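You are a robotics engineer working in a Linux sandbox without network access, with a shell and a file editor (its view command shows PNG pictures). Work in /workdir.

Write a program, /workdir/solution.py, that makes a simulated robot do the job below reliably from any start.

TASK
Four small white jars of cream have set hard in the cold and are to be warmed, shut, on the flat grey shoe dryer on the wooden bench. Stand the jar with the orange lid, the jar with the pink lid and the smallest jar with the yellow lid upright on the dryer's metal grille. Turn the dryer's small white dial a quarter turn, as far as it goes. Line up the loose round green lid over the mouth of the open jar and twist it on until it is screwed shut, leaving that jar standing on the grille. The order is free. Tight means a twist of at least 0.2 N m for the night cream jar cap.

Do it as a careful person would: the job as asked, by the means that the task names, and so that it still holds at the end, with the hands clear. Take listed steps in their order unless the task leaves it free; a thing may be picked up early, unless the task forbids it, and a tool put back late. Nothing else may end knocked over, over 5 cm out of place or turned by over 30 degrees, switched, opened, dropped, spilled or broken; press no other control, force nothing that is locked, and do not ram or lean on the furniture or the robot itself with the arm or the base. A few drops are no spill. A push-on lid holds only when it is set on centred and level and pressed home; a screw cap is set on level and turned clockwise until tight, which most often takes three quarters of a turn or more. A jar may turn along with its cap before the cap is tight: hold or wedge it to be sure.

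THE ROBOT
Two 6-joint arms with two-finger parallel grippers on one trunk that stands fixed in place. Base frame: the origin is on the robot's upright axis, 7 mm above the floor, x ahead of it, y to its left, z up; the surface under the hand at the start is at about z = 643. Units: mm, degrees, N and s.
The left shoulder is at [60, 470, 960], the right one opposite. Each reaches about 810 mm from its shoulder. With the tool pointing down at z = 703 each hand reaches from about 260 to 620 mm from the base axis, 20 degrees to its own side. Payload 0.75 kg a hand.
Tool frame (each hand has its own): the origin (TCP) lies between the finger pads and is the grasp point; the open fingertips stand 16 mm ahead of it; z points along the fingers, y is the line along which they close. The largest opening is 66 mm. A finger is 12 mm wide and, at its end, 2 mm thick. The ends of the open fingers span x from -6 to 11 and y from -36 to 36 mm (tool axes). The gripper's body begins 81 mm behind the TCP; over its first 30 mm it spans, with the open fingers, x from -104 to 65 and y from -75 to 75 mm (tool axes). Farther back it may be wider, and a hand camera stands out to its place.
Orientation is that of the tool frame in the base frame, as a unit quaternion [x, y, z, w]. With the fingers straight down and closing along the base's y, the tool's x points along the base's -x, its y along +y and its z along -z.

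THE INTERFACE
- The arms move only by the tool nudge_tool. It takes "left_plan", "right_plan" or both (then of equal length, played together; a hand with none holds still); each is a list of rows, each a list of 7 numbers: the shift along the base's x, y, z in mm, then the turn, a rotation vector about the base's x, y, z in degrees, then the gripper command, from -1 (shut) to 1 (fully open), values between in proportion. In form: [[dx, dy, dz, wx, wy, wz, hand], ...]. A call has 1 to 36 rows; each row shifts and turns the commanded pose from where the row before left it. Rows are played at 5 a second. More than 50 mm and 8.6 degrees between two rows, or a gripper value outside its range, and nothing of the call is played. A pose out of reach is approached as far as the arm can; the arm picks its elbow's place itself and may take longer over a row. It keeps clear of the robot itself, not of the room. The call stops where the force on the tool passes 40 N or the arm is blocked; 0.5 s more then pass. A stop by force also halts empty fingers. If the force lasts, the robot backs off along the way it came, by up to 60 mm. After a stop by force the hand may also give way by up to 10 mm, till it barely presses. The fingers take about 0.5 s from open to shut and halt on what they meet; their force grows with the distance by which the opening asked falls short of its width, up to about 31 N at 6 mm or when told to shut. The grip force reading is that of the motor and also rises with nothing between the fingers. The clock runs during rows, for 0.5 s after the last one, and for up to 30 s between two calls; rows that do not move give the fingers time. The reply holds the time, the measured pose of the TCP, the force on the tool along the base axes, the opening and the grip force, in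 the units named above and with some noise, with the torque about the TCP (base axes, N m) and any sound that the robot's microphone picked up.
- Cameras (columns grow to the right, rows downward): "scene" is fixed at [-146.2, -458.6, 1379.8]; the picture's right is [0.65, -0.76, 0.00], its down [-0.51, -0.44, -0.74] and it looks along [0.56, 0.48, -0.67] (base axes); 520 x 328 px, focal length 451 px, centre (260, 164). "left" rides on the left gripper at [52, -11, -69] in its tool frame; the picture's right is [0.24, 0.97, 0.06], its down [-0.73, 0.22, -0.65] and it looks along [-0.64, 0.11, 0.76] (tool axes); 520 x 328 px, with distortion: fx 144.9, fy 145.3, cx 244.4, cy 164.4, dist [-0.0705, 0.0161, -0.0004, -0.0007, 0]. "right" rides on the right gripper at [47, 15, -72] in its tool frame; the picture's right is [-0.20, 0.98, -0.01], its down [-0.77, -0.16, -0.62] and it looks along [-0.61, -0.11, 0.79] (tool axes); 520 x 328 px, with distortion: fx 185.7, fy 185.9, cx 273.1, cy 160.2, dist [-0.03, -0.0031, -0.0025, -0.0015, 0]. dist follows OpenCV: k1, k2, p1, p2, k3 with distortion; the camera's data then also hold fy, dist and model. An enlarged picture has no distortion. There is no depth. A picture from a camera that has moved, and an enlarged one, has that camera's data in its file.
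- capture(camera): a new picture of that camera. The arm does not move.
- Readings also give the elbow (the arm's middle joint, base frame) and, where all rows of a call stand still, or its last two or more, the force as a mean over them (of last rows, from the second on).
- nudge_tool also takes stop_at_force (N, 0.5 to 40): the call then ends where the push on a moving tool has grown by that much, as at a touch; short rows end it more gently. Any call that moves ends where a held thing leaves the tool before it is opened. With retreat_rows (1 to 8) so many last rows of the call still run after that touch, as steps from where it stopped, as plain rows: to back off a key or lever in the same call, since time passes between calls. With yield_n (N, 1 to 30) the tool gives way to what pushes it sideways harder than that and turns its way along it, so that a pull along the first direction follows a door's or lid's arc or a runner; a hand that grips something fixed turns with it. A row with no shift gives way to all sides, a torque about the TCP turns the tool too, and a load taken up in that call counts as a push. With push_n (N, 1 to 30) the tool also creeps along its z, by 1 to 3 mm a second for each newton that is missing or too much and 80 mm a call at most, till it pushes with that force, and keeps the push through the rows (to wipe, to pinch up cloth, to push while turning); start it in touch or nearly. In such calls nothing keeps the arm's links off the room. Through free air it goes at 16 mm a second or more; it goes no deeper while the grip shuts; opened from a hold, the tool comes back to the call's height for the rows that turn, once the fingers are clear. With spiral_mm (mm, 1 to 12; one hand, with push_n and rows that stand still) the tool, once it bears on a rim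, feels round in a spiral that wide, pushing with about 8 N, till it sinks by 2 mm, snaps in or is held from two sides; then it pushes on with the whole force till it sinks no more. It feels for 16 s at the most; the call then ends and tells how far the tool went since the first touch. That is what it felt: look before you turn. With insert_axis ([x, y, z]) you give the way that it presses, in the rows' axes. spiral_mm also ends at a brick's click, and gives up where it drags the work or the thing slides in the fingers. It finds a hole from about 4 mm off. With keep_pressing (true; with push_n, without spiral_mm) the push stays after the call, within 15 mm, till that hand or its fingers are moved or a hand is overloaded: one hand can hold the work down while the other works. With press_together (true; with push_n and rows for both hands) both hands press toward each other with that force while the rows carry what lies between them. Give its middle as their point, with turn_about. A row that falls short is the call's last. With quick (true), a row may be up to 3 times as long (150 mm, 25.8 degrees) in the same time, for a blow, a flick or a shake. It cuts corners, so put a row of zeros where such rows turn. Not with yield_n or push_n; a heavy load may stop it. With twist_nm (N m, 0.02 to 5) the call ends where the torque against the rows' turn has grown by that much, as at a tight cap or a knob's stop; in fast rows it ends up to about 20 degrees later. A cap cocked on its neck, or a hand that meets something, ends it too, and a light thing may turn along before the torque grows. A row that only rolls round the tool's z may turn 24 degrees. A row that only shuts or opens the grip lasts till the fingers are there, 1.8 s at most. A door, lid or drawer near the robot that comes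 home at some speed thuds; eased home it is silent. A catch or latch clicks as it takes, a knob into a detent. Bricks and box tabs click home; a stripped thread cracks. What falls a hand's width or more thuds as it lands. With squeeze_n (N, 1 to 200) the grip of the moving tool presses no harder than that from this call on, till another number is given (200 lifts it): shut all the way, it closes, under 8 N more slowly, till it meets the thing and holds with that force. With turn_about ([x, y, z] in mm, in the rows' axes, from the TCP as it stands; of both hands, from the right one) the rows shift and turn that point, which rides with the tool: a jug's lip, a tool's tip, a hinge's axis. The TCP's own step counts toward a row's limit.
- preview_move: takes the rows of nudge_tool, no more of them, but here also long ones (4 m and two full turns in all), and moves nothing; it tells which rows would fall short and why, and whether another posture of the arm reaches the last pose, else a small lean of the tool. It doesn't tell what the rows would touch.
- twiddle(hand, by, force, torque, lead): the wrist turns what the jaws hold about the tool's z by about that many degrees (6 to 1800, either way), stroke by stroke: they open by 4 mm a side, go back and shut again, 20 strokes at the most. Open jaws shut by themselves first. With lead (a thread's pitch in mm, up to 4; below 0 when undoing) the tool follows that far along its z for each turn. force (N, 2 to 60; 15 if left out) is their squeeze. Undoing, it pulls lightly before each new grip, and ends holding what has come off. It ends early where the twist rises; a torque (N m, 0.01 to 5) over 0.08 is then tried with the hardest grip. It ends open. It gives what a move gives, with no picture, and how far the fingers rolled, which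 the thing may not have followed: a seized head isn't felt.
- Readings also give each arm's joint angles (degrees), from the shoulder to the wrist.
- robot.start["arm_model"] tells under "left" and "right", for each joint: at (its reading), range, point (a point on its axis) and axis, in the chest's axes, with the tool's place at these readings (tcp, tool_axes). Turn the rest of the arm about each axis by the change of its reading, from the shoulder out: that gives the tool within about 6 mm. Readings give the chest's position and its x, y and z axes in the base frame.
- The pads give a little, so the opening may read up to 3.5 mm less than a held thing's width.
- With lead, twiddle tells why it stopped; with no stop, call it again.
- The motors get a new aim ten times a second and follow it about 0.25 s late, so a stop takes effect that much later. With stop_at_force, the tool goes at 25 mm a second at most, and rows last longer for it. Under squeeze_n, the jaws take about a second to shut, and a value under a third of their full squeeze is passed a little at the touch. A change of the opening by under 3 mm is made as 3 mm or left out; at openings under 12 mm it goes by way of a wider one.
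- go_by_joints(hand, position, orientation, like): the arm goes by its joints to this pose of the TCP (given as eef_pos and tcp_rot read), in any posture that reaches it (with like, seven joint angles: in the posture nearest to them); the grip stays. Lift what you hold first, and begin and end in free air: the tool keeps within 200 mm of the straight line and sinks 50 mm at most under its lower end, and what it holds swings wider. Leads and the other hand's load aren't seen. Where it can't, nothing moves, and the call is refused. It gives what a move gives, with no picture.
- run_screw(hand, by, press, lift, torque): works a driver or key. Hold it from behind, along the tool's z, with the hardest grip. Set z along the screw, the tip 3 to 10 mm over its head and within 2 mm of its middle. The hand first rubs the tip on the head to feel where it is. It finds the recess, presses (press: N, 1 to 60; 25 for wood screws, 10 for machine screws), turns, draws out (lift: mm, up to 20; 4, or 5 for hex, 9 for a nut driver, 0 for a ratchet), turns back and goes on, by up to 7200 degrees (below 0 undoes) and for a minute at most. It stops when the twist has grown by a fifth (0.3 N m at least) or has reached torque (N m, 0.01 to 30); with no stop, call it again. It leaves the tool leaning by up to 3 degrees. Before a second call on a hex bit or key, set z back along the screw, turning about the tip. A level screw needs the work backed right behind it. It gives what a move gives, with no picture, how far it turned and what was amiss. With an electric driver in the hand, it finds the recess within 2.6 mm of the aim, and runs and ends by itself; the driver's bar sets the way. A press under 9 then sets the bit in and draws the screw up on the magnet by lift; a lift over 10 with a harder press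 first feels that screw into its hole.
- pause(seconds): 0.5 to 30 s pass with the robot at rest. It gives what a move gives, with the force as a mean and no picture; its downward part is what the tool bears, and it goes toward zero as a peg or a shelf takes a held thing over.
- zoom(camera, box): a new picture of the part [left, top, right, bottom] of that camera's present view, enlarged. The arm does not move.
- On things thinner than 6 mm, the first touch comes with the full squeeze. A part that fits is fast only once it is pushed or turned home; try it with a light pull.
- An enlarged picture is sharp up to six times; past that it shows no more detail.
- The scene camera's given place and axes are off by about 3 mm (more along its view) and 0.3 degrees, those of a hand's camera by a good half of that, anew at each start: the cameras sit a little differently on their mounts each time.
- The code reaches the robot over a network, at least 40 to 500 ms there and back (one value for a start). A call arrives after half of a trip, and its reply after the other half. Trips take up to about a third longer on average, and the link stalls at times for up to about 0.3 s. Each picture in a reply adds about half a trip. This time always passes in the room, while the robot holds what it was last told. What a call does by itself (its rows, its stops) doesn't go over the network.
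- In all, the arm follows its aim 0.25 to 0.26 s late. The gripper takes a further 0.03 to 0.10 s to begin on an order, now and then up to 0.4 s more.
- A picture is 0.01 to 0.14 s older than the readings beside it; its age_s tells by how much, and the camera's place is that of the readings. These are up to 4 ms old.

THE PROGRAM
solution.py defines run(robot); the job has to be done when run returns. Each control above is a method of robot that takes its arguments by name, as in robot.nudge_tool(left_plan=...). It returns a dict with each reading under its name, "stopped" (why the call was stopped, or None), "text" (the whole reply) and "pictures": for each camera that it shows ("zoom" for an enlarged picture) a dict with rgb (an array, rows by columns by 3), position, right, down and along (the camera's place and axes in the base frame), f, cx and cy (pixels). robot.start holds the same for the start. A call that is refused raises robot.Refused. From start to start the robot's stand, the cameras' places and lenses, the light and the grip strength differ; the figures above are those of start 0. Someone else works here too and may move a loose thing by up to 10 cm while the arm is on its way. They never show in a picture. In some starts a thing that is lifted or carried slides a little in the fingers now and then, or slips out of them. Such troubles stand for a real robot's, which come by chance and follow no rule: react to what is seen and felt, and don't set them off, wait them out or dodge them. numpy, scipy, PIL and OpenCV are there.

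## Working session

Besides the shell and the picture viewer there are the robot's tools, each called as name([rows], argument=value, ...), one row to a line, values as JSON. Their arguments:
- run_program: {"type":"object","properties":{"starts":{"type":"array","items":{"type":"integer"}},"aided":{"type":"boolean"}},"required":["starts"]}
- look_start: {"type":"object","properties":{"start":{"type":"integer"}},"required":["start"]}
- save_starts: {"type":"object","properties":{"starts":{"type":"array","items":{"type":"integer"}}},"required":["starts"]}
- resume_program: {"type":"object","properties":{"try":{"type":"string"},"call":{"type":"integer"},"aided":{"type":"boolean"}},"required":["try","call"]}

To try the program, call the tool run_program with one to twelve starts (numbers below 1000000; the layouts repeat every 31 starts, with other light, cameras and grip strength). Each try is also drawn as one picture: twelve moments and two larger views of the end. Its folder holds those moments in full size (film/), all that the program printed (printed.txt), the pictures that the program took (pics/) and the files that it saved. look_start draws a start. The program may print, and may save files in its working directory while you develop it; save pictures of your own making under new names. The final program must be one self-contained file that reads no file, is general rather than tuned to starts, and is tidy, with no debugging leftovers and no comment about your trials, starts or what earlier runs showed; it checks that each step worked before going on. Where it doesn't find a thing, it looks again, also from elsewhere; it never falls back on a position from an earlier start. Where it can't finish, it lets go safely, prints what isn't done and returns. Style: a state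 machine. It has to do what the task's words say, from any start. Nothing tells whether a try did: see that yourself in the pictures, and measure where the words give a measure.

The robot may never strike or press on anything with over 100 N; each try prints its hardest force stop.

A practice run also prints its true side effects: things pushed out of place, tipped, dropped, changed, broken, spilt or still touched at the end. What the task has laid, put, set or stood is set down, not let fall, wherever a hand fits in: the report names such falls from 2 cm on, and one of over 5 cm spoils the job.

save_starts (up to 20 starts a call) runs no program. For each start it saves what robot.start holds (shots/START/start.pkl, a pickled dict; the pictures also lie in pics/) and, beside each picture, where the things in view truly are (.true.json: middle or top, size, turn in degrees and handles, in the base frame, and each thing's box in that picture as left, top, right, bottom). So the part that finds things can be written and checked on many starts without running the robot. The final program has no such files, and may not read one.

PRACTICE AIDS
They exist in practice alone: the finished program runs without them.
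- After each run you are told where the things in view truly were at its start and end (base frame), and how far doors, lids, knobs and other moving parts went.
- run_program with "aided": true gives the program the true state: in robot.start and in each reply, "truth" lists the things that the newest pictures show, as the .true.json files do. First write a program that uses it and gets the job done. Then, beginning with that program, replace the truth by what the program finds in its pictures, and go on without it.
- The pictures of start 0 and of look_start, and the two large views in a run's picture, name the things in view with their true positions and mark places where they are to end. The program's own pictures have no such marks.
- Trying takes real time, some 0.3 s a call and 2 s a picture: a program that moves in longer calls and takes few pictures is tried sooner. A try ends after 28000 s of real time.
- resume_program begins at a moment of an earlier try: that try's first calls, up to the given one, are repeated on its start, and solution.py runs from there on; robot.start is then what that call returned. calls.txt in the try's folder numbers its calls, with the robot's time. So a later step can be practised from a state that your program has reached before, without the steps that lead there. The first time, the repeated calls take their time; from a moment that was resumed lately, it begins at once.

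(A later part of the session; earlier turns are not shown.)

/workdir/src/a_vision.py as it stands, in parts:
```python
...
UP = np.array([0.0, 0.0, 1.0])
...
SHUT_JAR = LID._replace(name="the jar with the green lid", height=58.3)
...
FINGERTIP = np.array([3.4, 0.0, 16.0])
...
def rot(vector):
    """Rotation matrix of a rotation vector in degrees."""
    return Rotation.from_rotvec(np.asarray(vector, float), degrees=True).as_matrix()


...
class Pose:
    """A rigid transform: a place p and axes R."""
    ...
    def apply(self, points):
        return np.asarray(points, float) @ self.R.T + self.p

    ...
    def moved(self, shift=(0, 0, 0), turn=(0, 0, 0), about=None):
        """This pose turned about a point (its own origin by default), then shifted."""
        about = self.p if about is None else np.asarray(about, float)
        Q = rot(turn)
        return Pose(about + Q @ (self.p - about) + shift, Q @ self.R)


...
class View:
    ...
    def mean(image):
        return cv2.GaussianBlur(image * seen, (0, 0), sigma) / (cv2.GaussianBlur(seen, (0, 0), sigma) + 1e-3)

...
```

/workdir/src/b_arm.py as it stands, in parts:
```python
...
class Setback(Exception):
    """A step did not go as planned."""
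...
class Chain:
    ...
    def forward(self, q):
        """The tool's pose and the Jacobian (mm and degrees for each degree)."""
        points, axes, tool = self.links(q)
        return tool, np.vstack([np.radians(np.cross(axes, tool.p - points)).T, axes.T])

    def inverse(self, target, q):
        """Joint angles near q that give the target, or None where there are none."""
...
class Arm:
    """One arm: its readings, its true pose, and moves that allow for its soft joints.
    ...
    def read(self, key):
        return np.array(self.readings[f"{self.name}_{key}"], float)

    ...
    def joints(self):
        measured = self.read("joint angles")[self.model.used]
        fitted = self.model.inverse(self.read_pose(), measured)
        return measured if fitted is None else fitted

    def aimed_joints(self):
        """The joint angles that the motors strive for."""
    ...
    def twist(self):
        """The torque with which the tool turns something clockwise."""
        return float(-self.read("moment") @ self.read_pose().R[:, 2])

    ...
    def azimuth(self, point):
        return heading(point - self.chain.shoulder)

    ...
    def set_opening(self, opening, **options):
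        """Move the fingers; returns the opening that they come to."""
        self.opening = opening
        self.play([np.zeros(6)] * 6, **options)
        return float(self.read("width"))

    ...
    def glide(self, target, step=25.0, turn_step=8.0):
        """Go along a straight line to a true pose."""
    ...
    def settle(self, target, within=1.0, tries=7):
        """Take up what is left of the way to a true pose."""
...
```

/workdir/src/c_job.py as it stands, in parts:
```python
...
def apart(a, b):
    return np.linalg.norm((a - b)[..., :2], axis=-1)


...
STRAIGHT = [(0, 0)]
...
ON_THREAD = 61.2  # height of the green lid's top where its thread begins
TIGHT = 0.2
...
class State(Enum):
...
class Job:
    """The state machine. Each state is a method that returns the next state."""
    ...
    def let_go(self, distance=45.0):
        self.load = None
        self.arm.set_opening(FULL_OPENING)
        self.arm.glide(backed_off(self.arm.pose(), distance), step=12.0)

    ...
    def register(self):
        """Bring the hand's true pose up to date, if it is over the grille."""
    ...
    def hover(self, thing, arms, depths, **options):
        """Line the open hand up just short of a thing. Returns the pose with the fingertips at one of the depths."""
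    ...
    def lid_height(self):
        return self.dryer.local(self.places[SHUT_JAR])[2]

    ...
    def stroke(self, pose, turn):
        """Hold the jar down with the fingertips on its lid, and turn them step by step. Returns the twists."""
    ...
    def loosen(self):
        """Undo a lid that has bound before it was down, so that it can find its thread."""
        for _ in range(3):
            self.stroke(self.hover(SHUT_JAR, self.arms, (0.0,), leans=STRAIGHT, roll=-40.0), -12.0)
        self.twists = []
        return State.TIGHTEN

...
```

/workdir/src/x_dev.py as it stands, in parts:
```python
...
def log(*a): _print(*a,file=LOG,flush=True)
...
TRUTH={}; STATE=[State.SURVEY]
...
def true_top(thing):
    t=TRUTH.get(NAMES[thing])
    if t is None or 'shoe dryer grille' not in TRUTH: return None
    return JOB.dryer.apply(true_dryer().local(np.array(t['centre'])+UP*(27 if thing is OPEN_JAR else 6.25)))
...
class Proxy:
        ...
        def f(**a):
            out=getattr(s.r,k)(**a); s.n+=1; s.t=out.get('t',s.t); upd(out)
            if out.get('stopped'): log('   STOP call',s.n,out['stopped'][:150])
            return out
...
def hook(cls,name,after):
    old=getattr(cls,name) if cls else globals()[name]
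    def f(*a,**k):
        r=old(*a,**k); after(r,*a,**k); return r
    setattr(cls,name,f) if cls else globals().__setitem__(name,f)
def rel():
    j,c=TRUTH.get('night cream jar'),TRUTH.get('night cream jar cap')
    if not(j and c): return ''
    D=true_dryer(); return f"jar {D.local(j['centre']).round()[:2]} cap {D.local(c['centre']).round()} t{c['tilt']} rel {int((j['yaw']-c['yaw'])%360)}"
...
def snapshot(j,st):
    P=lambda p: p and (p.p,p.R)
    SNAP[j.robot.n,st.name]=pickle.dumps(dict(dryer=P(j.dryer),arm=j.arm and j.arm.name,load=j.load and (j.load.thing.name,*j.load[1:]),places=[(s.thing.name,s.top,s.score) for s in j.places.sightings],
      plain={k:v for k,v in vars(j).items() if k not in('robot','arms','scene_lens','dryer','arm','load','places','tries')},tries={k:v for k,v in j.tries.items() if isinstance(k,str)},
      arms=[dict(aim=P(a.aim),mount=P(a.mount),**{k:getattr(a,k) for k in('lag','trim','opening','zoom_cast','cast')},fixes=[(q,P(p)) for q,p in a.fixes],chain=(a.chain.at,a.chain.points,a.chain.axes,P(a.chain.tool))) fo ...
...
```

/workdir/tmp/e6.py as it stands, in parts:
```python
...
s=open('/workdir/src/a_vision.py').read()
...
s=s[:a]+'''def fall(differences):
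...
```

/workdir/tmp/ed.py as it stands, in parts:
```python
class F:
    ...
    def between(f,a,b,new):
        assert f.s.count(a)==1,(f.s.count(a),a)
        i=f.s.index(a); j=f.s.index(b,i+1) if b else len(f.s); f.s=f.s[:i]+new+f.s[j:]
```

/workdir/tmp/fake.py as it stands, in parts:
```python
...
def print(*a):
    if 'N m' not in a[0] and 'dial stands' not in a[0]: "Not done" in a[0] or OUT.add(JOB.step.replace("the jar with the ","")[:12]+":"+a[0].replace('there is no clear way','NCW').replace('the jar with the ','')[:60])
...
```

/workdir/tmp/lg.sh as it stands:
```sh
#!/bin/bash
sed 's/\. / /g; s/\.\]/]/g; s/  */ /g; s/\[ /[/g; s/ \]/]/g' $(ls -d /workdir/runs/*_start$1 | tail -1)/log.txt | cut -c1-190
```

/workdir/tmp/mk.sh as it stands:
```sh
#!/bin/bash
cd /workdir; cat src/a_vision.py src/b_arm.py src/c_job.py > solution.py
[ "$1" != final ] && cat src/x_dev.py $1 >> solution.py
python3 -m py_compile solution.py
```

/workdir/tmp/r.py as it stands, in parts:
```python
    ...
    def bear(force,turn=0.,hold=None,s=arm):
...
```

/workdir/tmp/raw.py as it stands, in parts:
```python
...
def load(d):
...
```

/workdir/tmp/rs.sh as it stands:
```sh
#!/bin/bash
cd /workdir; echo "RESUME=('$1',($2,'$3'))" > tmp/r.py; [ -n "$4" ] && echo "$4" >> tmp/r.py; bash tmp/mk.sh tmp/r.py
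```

```bash
cd /workdir/tmp; cat > e1.py <<'E'
from ed import F
with F('c_job.py') as f:
    f.between('    def stroke(self, pose, turn):','    def loosen(self):','''    def stroke(self, pose, turn):
        """Hold the jar down with the fingertips on its lid, and turn them step by step. Returns the twists."""
        arm, twists, force = self.arm, [], 28.0 if len(self.twists) < 15 else 32.0
        pose = pose.moved(FINGERTIP[0] * pose.R[:, 0])
        arm.set_opening(45.0)
        arm.settle(pose.moved(UP * 8.0), 0.7, tries=5)
        try:
            arm.glide(pose, step=3.0)
            arm.bear(10.0)
            posture, start = arm.joints(), arm.pose()
            for share in (0.65, 0.95):
                arm.bear(share * force, hold=posture)
            while len(twists) < 6 and apart(arm.pose().p, start.p) < 7.0:
                arm.bear(force, turn, posture)
                twists.append(arm.twist())
            for force in (0.0, -5.0):
                arm.bear(force)
        except Setback as trouble:
            print(f"a stroke ends early: {trouble}")
        arm.settle(pose.moved(UP * 14.0), 4.0)
        self.let_go(20.0)
        return twists

    def tighten(self):
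        """Twist the lid, a stroke at a time, until it takes enough to drag the held-down jar round."""
        pose = self.hover(SHUT_JAR, self.arms, (0.0,), leans=STRAIGHT, roll=40.0)
        if self.lid_height() > ON_THREAD + 2.5:
            return State.TAKE_LID_OFF
        if len(self.twists) >= 10 and np.mean(self.twists[-10:]) >= TIGHT:
            print(f"the lid takes a twist of {np.mean(self.twists[-10:]):.2f} N m")
            return State.PUT_BACK if self.lid_height() < SHUT_JAR.height + 2.2 else State.LOOSEN
        self.tries[State.TIGHTEN] += 1
        if self.tries[State.TIGHTEN] % 10 == 9:
            raise Setback("the lid is not surely tight")
        self.twists += self.stroke(pose, 12.0)[1:]
        return State.TIGHTEN

''')
E
python3 e1.py; cat ed.py; cat > x2.py <<'E'
def tighten(self):
  arm=self.arm
  for i in range(5):
    pose = self.hover(SHUT_JAR, self.arms, (0.0,), leans=STRAIGHT, roll=40.)
    G['A']=A=rot([0,0,arm.azimuth(pose.p)]); G['p0']=pose.apply(FINGERTIP); j0=true_top(SHUT_JAR)
    self.stroke(pose,12.); self.register()
    log('X jar moved',(true_top(SHUT_JAR)-j0)@A,rel())
  log(list(arm.readings))
  return State.END
Job.tighten=tighten; G={}
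hook(Arm,'bear',lambda r,s,f,turn=0,hold=None: log('   X',round(f),turn,'d',(s.pose().apply([0,0,16])-G['p0'])@G['A'],'F',(s.read('force')@G['A']).round(),'tw %.2f'%s.twist(),'off',(s.aimed_joints()-s.joints())[[0,1,2,4]]))
E
cd ..; bash tmp/rs.sh 029_start42 95 TIGHTEN "$(cat tmp/x2.py)"
```

```text
class F:
    def __init__(f,p): f.p='/workdir/src/'+p; f.s=open(f.p).read()
    def __enter__(f): return f
    def __exit__(f,e,*a):
        if e is None: open(f.p,'w').write(f.s)
    def rep(f,a,b):
        assert f.s.count(a)==1,(f.s.count(a),a)
        f.s=f.s.replace(a,b)
    def between(f,a,b,new):
        assert f.s.count(a)==1,(f.s.count(a),a)
        i=f.s.index(a); j=f.s.index(b,i+1) if b else len(f.s); f.s=f.s[:i]+new+f.s[j:]
```

resume_program(try="029_start42", call=95, aided=true)

```text
start 42: the program ran to its end; ended at 345 s after 162 calls; force stops 1, the hardest at 40 N; side effects: none; picture: runs/031_start42/film.png
truly, at the start (base frame, mm): chest rub jar middle [519.0, -533.0, 680.0], turned 161.0 degrees; shoe dryer grille top [651.0, -234.0, 705.0], turned -89.0 degrees; lip balm jar middle [646.0, -546.0, 669.0], turned 174.0 degrees; face cream jar middle [533.0, -39.0, 679.0], turned -174.0 degrees; shoe dryer dial middle [544.0, -421.0, 754.0], turned to 0.0 degrees (shut 0.0, open 90.0); night cream jar middle [555.0, -156.0, 732.0], turned -179.0 degrees; face cream jar cap middle [533.0, -39.0, 701.0], turned -174.0 degrees; chest rub jar cap middle [519.0, -533.0, 703.0], turned 161.0 degrees; night cream jar cap middle [558.0, -326.0, 711.0], turned -179.0 degrees; lip balm jar cap middle [646.0, -546.0, 681.0], turned 174.0 degrees; shoe dryer middle [652.0, -269.0, 700.0], turned -89.0 degrees
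truly, at the end (base frame, mm): chest rub jar middle [519.0, -533.0, 680.0], turned 161.0 degrees; shoe dryer grille top [652.0, -234.0, 705.0], turned -89.0 degrees; lip balm jar middle [646.0, -546.0, 669.0], turned 174.0 degrees; face cream jar middle [533.0, -39.0, 679.0], turned -174.0 degrees; shoe dryer dial middle [544.0, -421.0, 754.0], turned to 0.0 degrees (shut 0.0, open 90.0); night cream jar middle [545.0, -235.0, 732.0], turned -85.0 degrees; night cream jar cap middle [545.0, -235.0, 757.0], turned 83.0 degrees; shoe dryer middle [652.0, -269.0, 700.0], turned -89.0 degrees; face cream jar cap middle [533.0, -39.0, 701.0], turned -174.0 degrees; chest rub jar cap middle [519.0, -533.0, 703.0], turned 161.0 degrees; rubber duck middle [788.0, -41.0, 692.0], turned -155.0 degrees; lip balm jar cap middle [646.0, -546.0, 681.0], turned 174.0 degrees; shoe dryer cord middle [854.0, -495.0, 711.0]; shoe dryer plug middle [879.0, -511.0, 855.0], turned -89.0 degrees
truly, parts that move: shoe dryer dial turns from 0 (shut) to 90 (open) degrees: 0 at the start, 0 to 0 on the way, 0 at the end
a stroke ends early: stopped in row 5 (right hand): the force on the tool passed its limit at 40 N (the readings are from after the stop); the commanded pose is now the measured one
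```

```bash
cd /workdir; bash tmp/lg.sh 42 | grep "X\|stroke\|STOP\|plan\|left_"
```

```text
 plan right [-5 -95 76] lean 0 q [26 54 57 -1 71 -43] gap 60.0
 X 10 0 d [-1.5 -1 -0.5] F [-17 -0 6] tw -0.01 off [0.1 0 0.4 -0.5]
 X 18 0 d [-1.6 -1.1 -0.6] F [20 0 15] tw 0.01 off [0.1 1.4 0.7 -0.1]
 X 27 0 d [-1.9 -1.3 -0.5] F [-4 0 19] tw 0.01 off [0.2 2.3 1 0.2]
 X 28 12.0 d [-3.3 -1.3 -0.4] F [-3 -0 25] tw 0.11 off [0.2 3.1 1.4 -0.1]
 X 28 12.0 d [-4 -1 -0.5] F [2 -1 28] tw 0.16 off [0.1 3.4 1.6 -0.3]
 STOP call 116 stopped in row 5 (right hand): the force on the tool passed its limit at 40 N (the readings are from after the stop); the commanded pose is now the me
>> a stroke ends early: stopped in row 5 (right hand): the force on the tool passed its limit at 40 N (the readings are from after the stop); the commanded pose is now the measured one
 stroke 0.11 0.16 jar [-3 -102] cap [-3 -102 52] t0 rel 190
X jar moved [-3.6 -0.5 0] jar [-3 -102] cap [-3 -102 52] t0 rel 190
 plan right [-8 -97 75] lean 0 q [26 54 58 -1 70 -43] gap 59.0
 X 10 0 d [0.2 0.6 -0.3] F [4 0 4] tw -0.04 off [0.2 1 0.2 -0.1]
 X 18 0 d [-0 0.4 -0.6] F [17 1 13] tw -0.01 off [0.3 2.2 0.8 -0]
 X 27 0 d [-0.1 0.3 -0.6] F [14 1 21] tw -0.03 off [0.3 3.4 1 0.2]
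 X 28 12.0 d [-3.2 -1.3 -0.8] F [9 -1 28] tw 0.32 off [0.3 4.1 0.9 -0]
 X 28 12.0 d [-4.2 -0.7 -0.7] F [3 -0 30] tw 0.32 off [0.3 4.2 0.7 -0.2]
 X 28 12.0 d [-4 1.7 -0.7] F [8 0 30] tw 0.36 off [-0 3.9 0.7 -0.4]
 X 28 12.0 d [-4.4 4 -0.6] F [-19 0 26] tw 0.24 off [-0.4 3.8 0.4 -0.5]
 X 28 12.0 d [-3.9 5.9 -0.7] F [-9 1 28] tw 0.30 off [-0.7 4.1 0.6 -0.4]
 X 28 12.0 d [-4 7.5 -0.8] F [-9 3 27] tw 0.27 off [-1.1 4.1 0.7 -0.4]
 X 0 0 d [-0.9 3.7 -0.3] F [-1 3 9] tw 0.05 off [-0.9 1.6 0.2 -0.4]
 X -5 0 d [0.9 -2.5 0.3] F [-18 1 1] tw 0.03 off [-0.4 0.2 0.2 -0.7]
 stroke 0.32 0.32 0.36 0.24 0.30 0.27 jar [-1 -106] cap [-1 -106 52] t0 rel 192
X jar moved [-4.5 -0 0] jar [-1 -106] cap [-1 -106 52] t0 rel 192
 plan right [-5 -101 74] lean 0 q [26 53 59 -0 70 -43] gap 58.0
 X 10 0 d [-1.1 -0.5 -0.5] F [7 0 11] tw 0.01 off [0.4 1.5 0.5 -0.1]
 X 18 0 d [-1.2 -0.6 -0.5] F [4 1 13] tw -0.03 off [0.3 2.1 0.7 -0]
 X 27 0 d [-1.3 -0.6 -0.3] F [10 -0 23] tw 0.00 off [0.3 3.4 1.1 0.2]
 X 28 12.0 d [-2.8 -1.3 -0.5] F [16 -1 29] tw 0.33 off [0.2 3.9 0.9 0.2]
 X 28 12.0 d [-4.6 -0.9 -0.5] F [10 -1 27] tw 0.33 off [0.2 3.9 0.4 0.1]
 X 28 12.0 d [-5.4 1.1 -0.5] F [13 -0 28] tw 0.25 off [-0.1 4.1 0.1 0.2]
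 X 28 12.0 d [-5.5 3.1 -0.3] F [4 0 28] tw 0.30 off [-0.4 4 0.1 -0]
 X 28 12.0 d [-6 4.8 -0.3] F [-9 3 26] tw 0.31 off [-0.8 4 0.1 -0.2]
 X 0 0 d [-2.9 3.2 -0.1] F [-18 2 8] tw 0.06 off [-0.7 1.5 -0.4 -0.2]
 X -5 0 d [-0.4 -2 1.7] F [-11 -0 2] tw 0.05 off [-0.3 0.5 -0.4 -0.1]
 stroke 0.33 0.33 0.25 0.30 0.31 jar [-2 -107] cap [-2 -107 52] t0 rel 193
X jar moved [-0.5 1.3 0] jar [-2 -107] cap [-2 -107 52] t0 rel 193
 plan right [-4 -104 74] lean 0 q [26 52 61 -1 68 -43] gap 58.0
 X 10 0 d [-0.9 0.1 -1.1] F [3 0 10] tw 0.02 off [0.2 1.5 -0.2 0.3]
 X 18 0 d [-1 -0 -1] F [17 0 14] tw -0.07 off [0.3 2.3 -0 0.5]
 X 27 0 d [-1.2 -0.1 -0.9] F [10 -0 19] tw -0.02 off [0.4 3.4 0.1 0.8]
 X 28 12.0 d [-3.3 -1.4 -0.9] F [21 -0 27] tw 0.24 off [0.4 4.2 0.3 0.5]
 X 28 12.0 d [-5.2 -0.8 -1.1] F [-1 -1 27] tw 0.28 off [0.3 4.1 0.2 -0]
 X 28 12.0 d [-5.6 1.3 -1.1] F [6 -0 31] tw 0.33 off [0 4.3 0.1 -0.2]
 X 28 12.0 d [-4.2 3.6 -0.9] F [-17 1 27] tw 0.29 off [-0.3 4 0 -0.1]
 X 28 12.0 d [-4.2 5.6 -1] F [-3 2 28] tw 0.28 off [-0.7 4.2 0.1 -0]
 X 28 12.0 d [-4 6.6 -0.7] F [-22 3 25] tw 0.25 off [-1.1 4.1 0.3 -0.2]
 X 0 0 d [-0.4 3.4 -0.7] F [6 2 12] tw 0.11 off [-0.9 1.6 0.3 -0.3]
 X -5 0 d [3.1 -3.8 1.4] F [4 0 2] tw -0.06 off [-0.3 0.1 0 -0.2]
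 stroke 0.24 0.28 0.33 0.29 0.28 0.25 jar [0 -105] cap [0 -105 52] t0 rel 192
X jar moved [0.9 -2.7 0] jar [0 -105] cap [0 -105 52] t0 rel 192
 plan right [-5 -105 76] lean 0 q [26 52 61 -0 69 -43] gap 60.0
 X 10 0 d [0.8 1.6 -0.7] F [-10 1 4] tw -0.03 off [0.3 0.8 0.3 -0]
 X 18 0 d [0.6 1.3 -0.9] F [12 -1 15] tw -0.02 off [0.4 2.1 1 0]
 X 27 0 d [0.3 1.2 -0.7] F [9 -1 20] tw 0.03 off [0.4 3.3 0.9 0.6]
 X 28 12.0 d [-2.9 -0.4 -1] F [17 -2 28] tw 0.25 off [0.4 4 0.9 0.2]
 X 28 12.0 d [-4.6 -0.2 -1.1] F [17 -2 30] tw 0.33 off [0.4 4.1 0.3 0.2]
 X 28 12.0 d [-5.1 2 -1.2] F [-3 -1 25] tw 0.32 off [0.2 3.9 -0 0.1]
 X 28 12.0 d [-5.4 4.7 -1.1] F [-15 0 27] tw 0.28 off [-0.2 4.1 0.3 -0.1]
 X 28 12.0 d [-5.7 6.6 -0.9] F [5 1 30] tw 0.24 off [-0.6 4.2 0.5 -0.3]
 X 0 0 d [-0 2.7 -0.8] F [4 2 6] tw 0.01 off [-0.3 1.3 -0.1 0.2]
 X -5 0 d [0.9 1.1 0.9] F [-17 -1 0] tw 0.00 off [-0.3 0.3 -0.3 -0.2]
 stroke 0.25 0.33 0.32 0.28 0.24 jar [-1 -107] cap [-1 -107 52] t0 rel 192
X jar moved [-1.4 1.8 0] jar [-1 -107] cap [-1 -107 52] t0 rel 192
['stopped', 'text', 't', 'left_eef_pos', 'left_tcp_rot', 'left_force', 'left_moment', 'left_width', 'left_grip_force', 'left_joint angles', 'left_elbow', 'right_eef_pos', 'right_tcp_rot', 'r
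```

```bash
cd /workdir; bash tmp/rs.sh 029_start47 59 TIGHTEN "$(cat tmp/x2.py)"
```

```text
(no output)
```

resume_program(try="029_start47", call=59, aided=true)

```text
start 47: the program crashed; ended at 213 s after 110 calls; force stops 0; side effects: none; picture: runs/032_start47/film.png
truly, at the start (base frame, mm): chest rub jar middle [278.0, -695.0, 685.0], turned 138.0 degrees; shoe dryer grille top [598.0, -598.0, 710.0], turned -139.0 degrees; lip balm jar middle [350.0, -776.0, 674.0], turned 149.0 degrees; face cream jar middle [672.0, -392.0, 684.0], turned 119.0 degrees; shoe dryer dial middle [386.0, -637.0, 759.0], turned to 0.0 degrees (shut 0.0, open 90.0); night cream jar middle [596.0, -474.0, 737.0], turned 131.0 degrees; night cream jar cap middle [468.0, -586.0, 716.0], turned 131.0 degrees; chest rub jar cap middle [278.0, -695.0, 708.0], turned 138.0 degrees
truly, at the end (base frame, mm): chest rub jar middle [278.0, -695.0, 685.0], turned 138.0 degrees; shoe dryer grille top [598.0, -598.0, 710.0], turned -139.0 degrees; lip balm jar middle [350.0, -776.0, 674.0], turned 149.0 degrees; face cream jar middle [672.0, -392.0, 684.0], turned 119.0 degrees; shoe dryer dial middle [387.0, -637.0, 759.0], turned to 0.0 degrees (shut 0.0, open 90.0); night cream jar middle [594.0, -473.0, 737.0], turned -63.0 degrees; night cream jar cap middle [594.0, -473.0, 761.0], turned 125.0 degrees; face cream jar cap middle [672.0, -392.0, 706.0], turned 119.0 degrees; shoe dryer middle [572.0, -621.0, 705.0], turned -139.0 degrees; rubber duck middle [837.0, -584.0, 697.0], turned 147.0 degrees; chest rub jar cap middle [278.0, -695.0, 708.0], turned 138.0 degrees; lip balm jar cap middle [350.0, -776.0, 686.0], turned 149.0 degrees
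truly, parts that move: shoe dryer dial turns from 0 (shut) to 90 (open) degrees: 0 at the start, 0 to 0 on the way, 0 at the end
TIGHTEN: the hand does not get to its place
Traceback (most recent call last):
  File "solution.py", line 1726, in run
    try: JOB.run()
         ~~~~~~~^^
  File "solution.py", line 1044, in run
    state = getattr(self, state.name.lower())()
  File "solution.py", line 1678, in f
    STATE[0]=st; snapshot(self,st); log('==',st.name,'call',self.robot.n,'t',self.robot.t,'cpu',round(time.process_time())); return old(self)
                 ~~~~~~~~^^^^^^^^^
  File "solution.py", line 1710, in snapshot
    SNAP[j.robot.n,st.name]=pickle.dumps(dict(dryer=P(j.dryer),arm=j.arm and j.arm.name,load=j.load and (j.load.thing.name,*j.load[1:]),places=[(s.thing.name,s.top,s.score) for s in j.places.sightings],
                            ~~~~~~~~~~~~^^^^^^^^^^^^^^^^^^^^^^^^^^^^^^^^^^^^^^^^^^^^^^^^^^^^^^^^^^^^^^^^^^^^^^^^^^^^^^^^^^^^^^^^^^^^^^^^^^^^^^^^^^^^^^^^^^^^^^^^^^^^^^^^^^^^^^^^^^^^^^^^^^^^^^^^^^^^^^^^^^
AttributeError: Can't get local object 'restore.<locals>.<lambda>'
```

```bash
cd /workdir; bash tmp/lg.sh 47 | grep "X\|stroke \|STOP\|plan" | grep -v "X 18\|X -5\|X 0 \|^>>"
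```

```text
 plan right [-87 -92 76] lean 0 q [2 52 61 -6 69 -40] gap 60.0
 X 10 0 d [-1.5 -0.7 0.4] F [-15 -0 4] tw -0.03 off [0 -0.4 0.2 -0.2]
 X 27 0 d [-2.1 -0.8 -1.2] F [23 3 22] tw -0.14 off [-0 2 1.2 0.2]
 X 28 12.0 d [-2.4 -0.3 -1.2] F [-1 1 25] tw -0.11 off [-0.1 2.4 1.2 0.4]
 X 28 12.0 d [-2.6 -0.1 -1.4] F [13 1 24] tw 0.14 off [-0.2 2.7 1.4 0.5]
 X 28 12.0 d [-4.9 -0.9 -1.7] F [3 -1 29] tw 0.08 off [-0.1 3.1 1 0.4]
 X 28 12.0 d [-5.4 -0.4 -1.7] F [21 -0 29] tw 0.22 off [-0.2 3 0.9 0.3]
 X 28 12.0 d [-6.6 1.1 -1.4] F [-3 0 26] tw 0.20 off [-0.3 2.8 0.7 -0.1]
 X 28 12.0 d [-6.4 3.8 -1.6] F [-8 2 28] tw 0.21 off [-0.6 2.9 1 -0.4]
 stroke -0.11 0.14 0.08 0.22 0.20 0.21 jar [-84 -93] cap [-84 -93 51] t0 rel 170
X jar moved [-2 0 -1] jar [-84 -93] cap [-84 -93 51] t0 rel 170
 plan right [-89 -92 75] lean 0 q [2 52 61 -6 69 -39] gap 59.0
 X 10 0 d [1 -0.5 1.9] F [2 -2 4] tw 0.00 off [0.2 -0.1 0.4 -0.2]
 X 27 0 d [-1.1 -0.5 -1] F [8 -1 22] tw -0.12 off [0.1 2.3 1.3 0.2]
 X 28 12.0 d [-3 -0.9 -1.2] F [-2 -2 25] tw 0.12 off [0.1 2.6 1.8 -0.4]
 X 28 12.0 d [-3.2 -0.6 -1.4] F [20 -1 31] tw 0.22 off [-0 3 1.6 -0.3]
 X 28 12.0 d [-3.4 -0.2 -1.5] F [8 -1 29] tw 0.19 off [-0 2.8 1.1 -0.1]
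 X 28 12.0 d [-3.3 0.6 -1.5] F [20 -1 27] tw 0.15 off [-0.1 2.7 0.9 0.1]
 X 28 12.0 d [-3.3 1.7 -1.5] F [9 1 27] tw 0.17 off [-0.3 2.8 0.5 0.4]
 X 28 12.0 d [-3.9 2.9 -1.5] F [-10 0 26] tw 0.19 off [-0.5 2.7 0.7 0.1]
 stroke 0.12 0.22 0.19 0.15 0.17 0.19 jar [-81 -95] cap [-81 -95 51] t0 rel 171
X jar moved [-3 0 0] jar [-81 -95] cap [-81 -95 51] t0 rel 171
 plan right [-86 -93 73] lean 0 q [2 51 62 -6 68 -40] gap 57.0
 X 10 0 d [0.8 0.8 2.7] F [-9 -0 4] tw -0.01 off [0.1 -0.3 0.3 -0.2]
 X 27 0 d [-2.2 0.7 -1.5] F [-5 0 18] tw -0.09 off [0.1 1.8 1.1 0.2]
 X 28 12.0 d [-3.5 -0 -1.8] F [24 1 29] tw 0.16 off [0.1 2.6 1.6 -0]
 X 28 12.0 d [-4.5 -0.1 -2] F [12 -0 28] tw 0.16 off [0.1 2.6 1 -0]
 X 28 12.0 d [-4.5 1.1 -1.9] F [3 0 26] tw 0.16 off [-0 2.6 1 -0.1]
 X 28 12.0 d [-4.4 2.2 -1.9] F [6 2 29] tw 0.19 off [-0.1 2.8 0.9 0]
 X 28 12.0 d [-4.2 2.7 -2.1] F [11 1 28] tw 0.18 off [-0.2 2.6 0.9 -0]
 X 28 12.0 d [-3.1 3.5 -1.7] F [7 2 26] tw 0.18 off [-0.4 2.5 0.8 0.2]
 stroke 0.16 0.16 0.16 0.19 0.18 0.18 jar [-79 -97] cap [-79 -97 51] t0 rel 172
X jar moved [-3 0 0] jar [-79 -97] cap [-79 -97 51] t0 rel 172
 plan right [-85 -96 75] lean 0 q [2 50 64 -6 67 -39] gap 59.0
```

```bash
cd /workdir; sed -i "s/'load','places','tries')/'load','places','tries','survey')/" src/x_dev.py; for d in runs/029_*; do echo $(basename $d) hook $(grep 'hook miss' $d/log.txt | tail -1 | grep -o 'rel [0-9]*') turned $(grep 'turned\|stroke ' $d/log.txt | grep -o 'rel [0-9]*' | cut -c5- | tr '\n' ' '); done; cat > tmp/x3.py <<'E'
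def relf():
    j,c=TRUTH.get('night cream jar'),TRUTH.get('night cream jar cap'); return 'rel %.1f jar %.1f'%((j['yaw']-c['yaw'])%360,j['yaw'])
def tighten(self):
  arm=self.arm
  for turn,n,roll in ((4.,16,40.),(-4.,16,0.),(4.,18,40.)):
    pose = self.hover(SHUT_JAR, self.arms, (0.0,), leans=STRAIGHT, roll=roll)
    pose = pose.moved(FINGERTIP[0] * pose.R[:, 0]); arm.set_opening(45.0)
    arm.settle(pose.moved(UP * 8.0), 0.7, tries=5); force=25.
    try:
        arm.glide(pose, step=3.0); arm.bear(10.0); posture=arm.joints()
        for share in (0.65, 0.95,1): arm.bear(share * force, hold=posture)
        log('X0 %.2f'%arm.twist(),relf())
        for i in range(n):
            arm.bear(force, turn, posture); a=arm.twist(); 
            log('X %.2f'%a,'q6off %.1f'%(arm.aimed_joints()-arm.joints())[5],'q6 %.1f'%arm.joints()[5],'Fz',arm.read('force')[2],relf())
        for force in (0.0, -5.0): arm.bear(force)
    except Setback: pass
    arm.settle(pose.moved(UP * 14.0), 4.0); self.let_go(20.0)
  return State.END
Job.tighten=tighten
E
bash tmp/rs.sh 029_start42 95 TIGHTEN "$(cat tmp/x3.py)"; bash tmp/lg.sh 47 | tail -8
```

```text
029_start33 hook rel 252 turned 109 141 147 151 151 152 153
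029_start35 hook rel 257 turned 132 147 153 154 154 157 157 157
029_start38 hook rel 281 turned 159 179 179 179 180 181
029_start39 hook rel 252 turned 116 140 149 151 152 152 152
029_start40 hook rel 258 turned 126 159 159 159 160
029_start42 hook rel 293 turned 162 176 191 191 192 193 193 193 194 193
029_start43 hook rel 257 turned 121 152 156 157
029_start45 hook rel 252 turned 127 152 152 153 153 154
029_start46 hook rel 240 turned 105 138 141 141
029_start47 hook rel 272 turned 143 162 167 169 171 171 173 173 173 173 173 173 174 174 174 174 2
029_start48 hook rel 303 turned 173 202 203
029_start50 hook rel 258 turned 124 140 156 156 158 158 158 158
 correct [0.4 0.4 -0.1] [-0.2 0.1 -0.2]
X jar moved [-3 0 0] jar [-79 -97] cap [-79 -97 51] t0 rel 172
 plan right [-85 -96 75] lean 0 q [2 50 64 -6 67 -39] gap 59.0
 correct [0.1 -0.2 -0] [0 0.1 0.1]
 measure greenJ [-80 -98.1 57.2] err [-1.1 -1.1 -0.1]
 measure greenJ [-79.4 -97.7 57.8] err [-0.4 -0.7 0.6]
>> TIGHTEN: the hand does not get to its place
end call 169 t 213.0 cpu 3 jar [-79 -97] cap [-79 -97 51] t0 rel 172
```

resume_program(try="029_start42", call=95, aided=true)

```text
start 42: the program ran to its end; ended at 334 s after 142 calls; force stops 0; side effects: none; picture: runs/033_start42/film.png
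truly, at the start (base frame, mm): chest rub jar middle [519.0, -533.0, 680.0], turned 161.0 degrees; shoe dryer grille top [651.0, -234.0, 705.0], turned -89.0 degrees; lip balm jar middle [646.0, -546.0, 669.0], turned 174.0 degrees; face cream jar middle [533.0, -39.0, 679.0], turned -174.0 degrees; shoe dryer dial middle [544.0, -421.0, 754.0], turned to 0.0 degrees (shut 0.0, open 90.0); night cream jar middle [555.0, -156.0, 732.0], turned -179.0 degrees; face cream jar cap middle [533.0, -39.0, 701.0], turned -174.0 degrees; chest rub jar cap middle [519.0, -533.0, 703.0], turned 161.0 degrees; night cream jar cap middle [558.0, -326.0, 711.0], turned -179.0 degrees; lip balm jar cap middle [646.0, -546.0, 681.0], turned 174.0 degrees; shoe dryer middle [652.0, -269.0, 700.0], turned -89.0 degrees
truly, at the end (base frame, mm): chest rub jar middle [519.0, -533.0, 680.0], turned 161.0 degrees; shoe dryer grille top [652.0, -234.0, 705.0], turned -89.0 degrees; lip balm jar middle [646.0, -546.0, 669.0], turned 174.0 degrees; face cream jar middle [533.0, -39.0, 679.0], turned -174.0 degrees; shoe dryer dial middle [544.0, -421.0, 754.0], turned to 0.0 degrees (shut 0.0, open 90.0); night cream jar middle [563.0, -236.0, 732.0], turned 136.0 degrees; night cream jar cap middle [563.0, -236.0, 757.0], turned -55.0 degrees; shoe dryer middle [652.0, -269.0, 700.0], turned -89.0 degrees; water heater thermostat middle [424.0, 583.0, 1100.0], turned to 180.0 degrees (shut 0.0, open 270.0); face cream jar cap middle [533.0, -39.0, 701.0], turned -174.0 degrees; chest rub jar cap middle [519.0, -533.0, 703.0], turned 161.0 degrees; rubber duck middle [788.0, -41.0, 692.0], turned -155.0 degrees; lip balm jar cap middle [646.0, -546.0, 681.0], turned 174.0 degrees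; shoe dryer cord middle [854.0, -495.0, 711.0]; shoe dryer plug middle [879.0, -511.0, 855.0], turned -89.0 degrees
truly, parts that move: shoe dryer dial turns from 0 (shut) to 90 (open) degrees: 0 at the start, 0 to 0 on the way, 0 at the end; water heater thermostat turns from 0 (shut) to 270 (open) degrees: 180 at the start, 180 to 180 on the way, 180 at the end
```

```bash
cd /workdir; bash tmp/lg.sh 42 | grep "X\|stroke \|STOP"
```

```text
X0 -0.03 rel 162.0 jar 162.0
X 0.10 q6off 0.8 q6 -39.6 Fz 22.3 rel 164.0 jar 161.0
X 0.07 q6off 0.2 q6 -35.0 Fz 22.6 rel 167.0 jar 160.0
X 0.06 q6off 0.4 q6 -31.2 Fz 25.4 rel 171.0 jar 160.0
X 0.08 q6off 0.4 q6 -27.2 Fz 28.2 rel 174.0 jar 159.0
X 0.18 q6off 1.2 q6 -24.1 Fz 26.6 rel 177.0 jar 159.0
X 0.20 q6off 1.1 q6 -20.0 Fz 25.4 rel 181.0 jar 159.0
X 0.27 q6off 1.3 q6 -16.1 Fz 24.2 rel 184.0 jar 158.0
X 0.31 q6off 1.3 q6 -12.1 Fz 25.2 rel 187.0 jar 157.0
X 0.22 q6off 1.1 q6 -7.9 Fz 26.0 rel 188.0 jar 154.0
X 0.28 q6off 1.4 q6 -4.2 Fz 24.7 rel 187.0 jar 151.0
X 0.28 q6off 1.3 q6 -0.1 Fz 22.8 rel 187.0 jar 147.0
X 0.31 q6off 1.2 q6 4.0 Fz 26.4 rel 188.0 jar 144.0
X 0.31 q6off 1.4 q6 7.8 Fz 29.4 rel 189.0 jar 142.0
X 0.32 q6off 1.2 q6 11.9 Fz 22.9 rel 190.0 jar 140.0
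X 0.25 q6off 1.0 q6 16.1 Fz 23.8 rel 190.0 jar 137.0
X 0.28 q6off 1.0 q6 20.2 Fz 23.0 rel 190.0 jar 134.0
X0 0.04 rel 190.0 jar 134.0
X -0.28 q6off -1.0 q6 -6.5 Fz 22.1 rel 190.0 jar 137.0
X -0.21 q6off -0.9 q6 -10.7 Fz 22.2 rel 190.0 jar 141.0
X -0.29 q6off -0.8 q6 -14.8 Fz 23.0 rel 190.0 jar 145.0
X -0.16 q6off -0.6 q6 -19.0 Fz 23.2 rel 190.0 jar 149.0
X -0.30 q6off -0.9 q6 -22.7 Fz 24.6 rel 190.0 jar 153.0
X -0.29 q6off -0.8 q6 -26.7 Fz 24.4 rel 190.0 jar 157.0
X -0.38 q6off -1.0 q6 -30.5 Fz 27.5 rel 189.0 jar 160.0
X -0.31 q6off -1.0 q6 -34.6 Fz 26.4 rel 189.0 jar 164.0
X -0.29 q6off -0.9 q6 -38.6 Fz 23.0 rel 189.0 jar 168.0
X -0.32 q6off -1.0 q6 -42.5 Fz 26.0 rel 189.0 jar 172.0
X -0.27 q6off -1.0 q6 -46.6 Fz 26.9 rel 189.0 jar 176.0
X -0.25 q6off -0.9 q6 -50.7 Fz 20.8 rel 189.0 jar -180.0
X -0.31 q6off -1.1 q6 -54.5 Fz 25.8 rel 190.0 jar -176.0
X -0.31 q6off -1.1 q6 -58.4 Fz 25.5 rel 190.0 jar -172.0
X -0.23 q6off -0.7 q6 -62.9 Fz 21.5 rel 189.0 jar -168.0
X -0.36 q6off -1.3 q6 -66.3 Fz 28.0 rel 190.0 jar -164.0
X0 0.01 rel 190.0 jar -163.0
X 0.27 q6off 1.5 q6 -40.1 Fz 24.1 rel 190.0 jar -166.0
X 0.22 q6off 1.5 q6 -36.2 Fz 22.0 rel 189.0 jar -170.0
X 0.33 q6off 1.8 q6 -32.5 Fz 27.6 rel 190.0 jar -173.0
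X 0.23 q6off 1.5 q6 -28.1 Fz 24.7 rel 190.0 jar -177.0
X 0.29 q6off 1.7 q6 -24.3 Fz 23.8 rel 190.0 jar 179.0
X 0.29 q6off 1.4 q6 -20.0 Fz 27.4 rel 190.0 jar 175.0
X 0.28 q6off 1.7 q6 -16.3 Fz 27.4 rel 190.0 jar 172.0
X 0.24 q6off 1.3 q6 -12.0 Fz 23.0 rel 190.0 jar 168.0
X 0.31 q6off 1.5 q6 -8.2 Fz 25.1 rel 190.0 jar 164.0
X 0.32 q6off 1.5 q6 -4.2 Fz 22.3 rel 190.0 jar 161.0
X 0.28 q6off 1.3 q6 0.1 Fz 24.1 rel 190.0 jar 157.0
X 0.35 q6off 1.5 q6 3.8 Fz 25.7 rel 190.0 jar 155.0
X 0.18 q6off 1.1 q6 8.2 Fz 20.3 rel 190.0 jar 152.0
X 0.38 q6off 1.7 q6 11.7 Fz 27.4 rel 190.0 jar 149.0
X 0.17 q6off 0.7 q6 16.7 Fz 23.7 rel 191.0 jar 146.0
X 0.28 q6off 1.2 q6 20.1 Fz 26.6 rel 190.0 jar 143.0
X 0.26 q6off 1.2 q6 24.1 Fz 29.2 rel 191.0 jar 141.0
X 0.26 q6off 1.2 q6 28.1 Fz 22.5 rel 191.0 jar 137.0
```

```bash
cd /workdir; cat > tmp/tw.py <<'E'
import pickle,glob,numpy as np,sys
sys.path.insert(0,'tmp')
exec(open('src/a_vision.py').read()+open('src/b_arm.py').read())
np.set_printoptions(precision=2,suppress=True,linewidth=200)
for d in ['runs/032_start47','runs/031_start42']+sorted(glob.glob('runs/029_*')):
    S=pickle.load(open(d+'/snap.pkl','rb')); rows=[]
    arms={n:Arm(None,n,S['start']) for n in('left','right')}
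    for n,st,p,R,q,F,M in S['raw']:
        if st=='TIGHTEN' and F[2]>17:
            m=arms[n].model; z=m.forward(q)[0].R[:,2]; qa=m.inverse(Pose(p,R),q)
            rows.append([-M@z,M[2],(qa-q)[5],*M[:2],*z[:2],F[2]])
    rows=np.array(rows)
    if '032' in d: print(rows[:16])
    t=rows[rows[:,2]>np.percentile(rows[:,2],40)]
    print(d[-7:],len(t),'read axis %.2f±%.2f  vertical %.2f±%.2f'%(t[:,0].mean(),t[:,0].std(),t[:,1].mean(),t[:,1].std()),'q6off %.2f'%t[:,2].mean(),'lean',t[:,5:7].mean(0))
E
python3 tmp/tw.py
```

```text
[]Traceback (most recent call last):
  File "/workdir/tmp/tw.py", line 14, in <module>
    t=rows[rows[:,2]>np.percentile(rows[:,2],40)]
           ~~~~^^^^^
IndexError: too many indices for array: array is 1-dimensional, but 2 were indexed
```

```bash
cd /workdir; sed -i "s/if st=='TIGHTEN' and/if st in('TIGHTEN','SURVEY') and/" tmp/tw.py; python3 tmp/tw.py
```

```text
[[-0.14 -0.15  0.2   0.06  0.08 -0.02 -0.1  22.2 ]
 [-0.11 -0.06  0.59  0.26 -0.59 -0.02 -0.1  24.6 ]
 [ 0.14  0.17  1.49  0.14 -0.31 -0.03 -0.1  23.8 ]
 [ 0.08  0.11  1.31  0.64 -0.48 -0.03 -0.1  29.2 ]
 [ 0.22  0.18  1.41  0.68  0.18 -0.03 -0.1  29.5 ]
 [ 0.2   0.19  1.19  0.5  -0.07 -0.04 -0.1  25.9 ]
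 [ 0.21  0.23  1.18  0.74 -0.51 -0.04 -0.1  27.9 ]
 [-0.12 -0.09  0.37  0.19 -0.31 -0.02 -0.1  22.4 ]
 [ 0.12  0.17  1.34  0.2  -0.5  -0.03 -0.1  24.9 ]
 [ 0.22  0.22  1.65  0.45 -0.12 -0.02 -0.1  30.7 ]
 [ 0.19  0.17  1.74  0.36  0.15 -0.02 -0.1  29.2 ]
 [ 0.15  0.1   1.08  0.61  0.42 -0.02 -0.1  26.8 ]
 [ 0.17  0.16  1.5   0.55 -0.01 -0.02 -0.1  26.9 ]
 [ 0.19  0.23  0.79  0.83 -0.57 -0.03 -0.1  26.3 ]
 [-0.09 -0.05  0.34  0.14 -0.4  -0.02 -0.1  18.2 ]
 [ 0.16  0.1   1.49  0.51  0.45 -0.02 -0.1  28.6 ]]
start47 12 read axis 0.17±0.03  vertical 0.16±0.03 q6off 1.53 lean [-0.02 -0.1 ]
start42 17 read axis 0.28±0.08  vertical 0.26±0.08 q6off 2.00 lean [-0.03 -0.03]
start33 14 read axis 0.22±0.10  vertical 0.21±0.09 q6off 1.77 lean [ 0.03 -0.04]
start35 15 read axis 0.44±0.04  vertical 0.43±0.05 q6off 1.88 lean [-0.08  0.03]
start38 12 read axis 0.33±0.04  vertical 0.33±0.04 q6off 2.17 lean [ 0.   -0.01]
start39 14 read axis 0.33±0.06  vertical 0.34±0.07 q6off 1.98 lean [0.02 0.02]
start40 11 read axis 0.33±0.03  vertical 0.33±0.03 q6off 1.44 lean [ 0.02 -0.01]
start42 18 read axis 0.31±0.05  vertical 0.30±0.05 q6off 1.90 lean [-0.04 -0.04]
start43 9 read axis 0.35±0.09  vertical 0.34±0.10 q6off 1.61 lean [-0.    0.05]
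start45 12 read axis 0.25±0.08  vertical 0.25±0.07 q6off 2.11 lean [ 0.04 -0.02]
start46 10 read axis 0.21±0.07  vertical 0.22±0.06 q6off 1.30 lean [ 0.03 -0.04]
start47 37 read axis 0.15±0.09  vertical 0.15±0.09 q6off 1.83 lean [-0.02 -0.1 ]
start48 9 read axis 0.38±0.03  vertical 0.38±0.03 q6off 1.79 lean [0.01 0.01]
start50 14 read axis 0.25±0.13  vertical 0.25±0.13 q6off 1.24 lean [-0.03 -0.04]
```

```bash
cd /workdir; cat > tmp/tw2.py <<'E'
import pickle,glob,numpy as np,sys
exec(open('src/a_vision.py').read()+open('src/b_arm.py').read())
np.set_printoptions(precision=2,suppress=True,linewidth=200)
S=pickle.load(open(sys.argv[1]+'/snap.pkl','rb'))
arms={n:Arm(None,n,S['start']) for n in('left','right')}
for n,st,p,R,q,F,M in S['raw'][int(sys.argv[2]):int(sys.argv[3]) or None]:
    m=arms[n].model; qa=m.inverse(Pose(p,R),q)
    print(m.forward(q)[0].p.round(1),q[1:3],(qa-q),F.round())
E
python3 tmp/tw2.py runs/032_start47 -24 0; tail -22 runs/032_start47/calls.txt | cut -c1-100
```

```text
[ 594.2 -470.9  784.2] [49.51 65.45] [ 0.1   2.65  1.56 -0.29 -0.01  1.49] [24.  1. 29.]
[ 593.2 -471.   784. ] [49.4  65.71] [ 0.11  2.59  1.03 -0.23 -0.01  1.57] [12. -0. 28.]
[ 593.2 -469.8  784.1] [49.41 65.68] [-0.02  2.57  0.96 -0.17 -0.08  1.63] [ 3.  0. 26.]
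[ 593.2 -468.8  784. ] [49.36 65.78] [-0.11  2.76  0.92 -0.3   0.02  1.47] [ 6.  2. 29.]
[ 593.4 -468.3  783.9] [49.44 65.65] [-0.22  2.55  0.93 -0.32 -0.05  1.56] [11.  1. 28.]
[ 594.4 -467.4  784.2] [49.4  65.66] [-0.39  2.51  0.8  -0.27  0.21  1.52] [ 7.  2. 26.]
[ 595.1 -467.4  784.8] [49.58 65.19] [-0.46  0.15 -0.03 -0.07 -0.22  0.24] [-24.  -0.   8.]
[ 596.6 -468.7  784.8] [49.68 65.  ] [-0.39 -0.87 -0.2   0.16 -0.02 -0.05] [-19.  -0.   1.]
[ 594.6 -473.7  790.4] [49.4  64.32] [ 0.1  -2.71 -0.57 -0.61  0.26  0.39] [-3.  1. -9.]
[ 597.  -472.4  799.1] [48.65 64.02] [ 0.37 -2.87 -0.43 -0.73  0.02  0.59] [-2. -1. -9.]
[ 599.  -471.6  802.2] [48.48 63.73] [ 0.22 -2.7  -0.13 -0.52 -0.02  0.49] [11.  0. -7.]
[ 597.8 -471.8  819. ] [46.94 63.27] [ 0.22 -2.86 -0.49 -0.52  0.29  0.69] [-2.  0. -9.]
[ 599.5 -471.   848.2] [44.83 61.4 ] [ 0.3  -2.56 -1.01 -0.37  0.79  0.69] [-2. -0. -8.]
[ 600.4 -467.8  807.1] [48.02 63.59] [ 0.21 -0.21  0.6  -0.36 -0.56  0.31] [6. 0. 5.]
[ 596.3 -466.9  795.1] [48.52 65.08] [-0.04 -0.2   0.28 -0.51 -0.21  0.35] [-4.  1.  4.]
[ 595.8 -468.2  795.3] [48.5  65.07] [-0.   -0.17 -0.48 -0.82  0.09  0.7 ] [-24.  -1.   2.]
[ 595.1 -469.2  791.9] [48.94 64.95] [-0.07 -0.13 -0.42 -0.65 -0.6   0.47] [-22.  -0.   4.]
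[ 597.  -469.6  790.9] [49.02 64.97] [-0.02 -0.18 -0.4  -0.58 -0.5   0.34] [-21.   0.   3.]
[ 598.2 -469.4  790.7] [49.11 64.84] [-0.05 -0.26 -0.27 -0.54 -0.29  0.29] [-6. -1.  4.]
[ 593.6 -471.5  787.5] [48.96 65.82] [-0.07 -2.82  0.38 -0.48 -0.15  0.32] [26.  1. -7.]
[ 592.8 -471.7  793.4] [48.16 66.16] [-0.04 -2.74  0.24 -0.47 -0.25  0.3 ] [26.  1. -6.]
[ 593.9 -472.4  793.7] [48.   66.39] [ 0.07 -0.66 -0.56 -0.49 -0.02  0.5 ] [0. 1. 0.]
[ 594.1 -472.2  793.7] [48.05 66.31] [ 0.29 -0.46 -0.84 -0.52  0.4   0.85] [-18.  -2.  -1.]
[ 595.7 -471.9  798. ] [48.08 65.34] [ 0.35 -0.3  -0.15 -0.55 -0.36  0.59] [-24.  -2.   2.]
148 190.1 s nudge_tool
149 191.7 s nudge_tool
150 194.2 s nudge_tool
151 195.3 s nudge_tool
152 197.3 s nudge_tool
153 198.4 s nudge_tool
154 198.5 s capture
155 199.6 s nudge_tool
156 199.7 s capture
157 200.1 s zoom
158 202.8 s nudge_tool
159 203.9 s nudge_tool
160 204.7 s nudge_tool
161 204.8 s zoom
162 205.8 s nudge_tool
163 206.7 s nudge_tool
164 208.7 s nudge_tool
165 209.5 s nudge_tool
166 210.5 s nudge_tool
167 211.3 s nudge_tool
168 212.2 s nudge_tool
169 213.0 s nudge_tool
```

```bash
cd /workdir; grep -c "does not get to" runs/02[89]_*/log.txt | grep -v ":0"; cat > tmp/tw3.py <<'E'
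import pickle,glob,numpy as np,sys
exec(open('src/a_vision.py').read()+open('src/b_arm.py').read())
np.set_printoptions(precision=2,suppress=True,linewidth=200)
for d in sorted(glob.glob('runs/029_*')):
  S=pickle.load(open(d+'/snap.pkl','rb'))
  for name in('left','right'):
    m=Arm(None,name,S['start']).model; rows=[]
    for n,st,p,R,q,F,M in S['raw']:
        if n==name:
            qa=m.inverse(Pose(p,R),q)
            if qa is not None: rows.append((st,q,qa-q))
    obs=[[] for _ in range(6)]
    for a,b,c in zip(rows,rows[1:],rows[2:]):
        if {a[0],b[0],c[0]}&{'TIGHTEN','SCREW','SET_LID'}: continue
        d1,d2=b[1]-a[1],c[1]-b[1]
        for j in range(6):
            if min(abs(d1[j]),abs(d2[j]))>.4 and d1[j]*d2[j]<0 and np.abs(d2[1:3]).max()<6: obs[j].append((c[2]-b[2])[j]*np.sign(d2[j])/2)
    if len(obs[1])>3: print(d[-2:],name[0],*['%.2f±%.2f(%d)'%(np.median(o),np.std(o),len(o)) if o else '-' for o in obs])
E
python3 tmp/tw3.py
```

```text
35 l - 0.79±0.23(4) 0.17±0.00(1) -0.15±0.10(2) 0.15±0.13(3) -0.06±0.15(2)
35 r 0.08±0.19(4) 1.10±0.22(4) 0.22±0.15(4) -0.01±0.09(4) 0.01±0.18(3) -0.01±0.16(9)
38 r 0.12±0.07(2) 1.09±0.28(6) 0.14±0.19(20) -0.02±0.18(8) 0.04±0.19(20) 0.04±0.16(19)
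39 r -0.01±0.24(2) 1.09±0.21(4) 0.10±0.16(8) 0.01±0.18(5) -0.01±0.22(8) 0.08±0.18(15)
40 l -0.05±0.00(1) 0.75±0.11(4) - - - -0.08±0.00(1)
40 r - 1.16±0.20(5) 0.15±0.36(7) 0.03±0.03(2) 0.15±0.28(14) 0.05±0.13(7)
42 r 0.03±0.13(2) 1.34±0.38(6) 0.13±0.14(11) -0.02±0.18(11) 0.05±0.16(14) 0.00±0.25(12)
43 r 0.17±0.02(2) 1.13±0.23(4) 0.11±0.21(6) 0.10±0.21(5) 0.07±0.15(8) -0.03±0.27(12)
46 r - 1.30±0.26(7) 0.24±0.15(4) 0.05±0.12(7) 0.19±0.18(10) -0.19±0.18(4)
47 r 0.14±0.08(5) 1.19±0.24(12) 0.28±0.18(12) -0.06±0.10(10) 0.19±0.18(17) -0.02±0.13(26)
50 r 0.11±0.00(1) 1.31±0.17(5) 0.16±0.27(11) 0.12±0.05(3) 0.05±0.19(5) 0.17±0.17(6)
```

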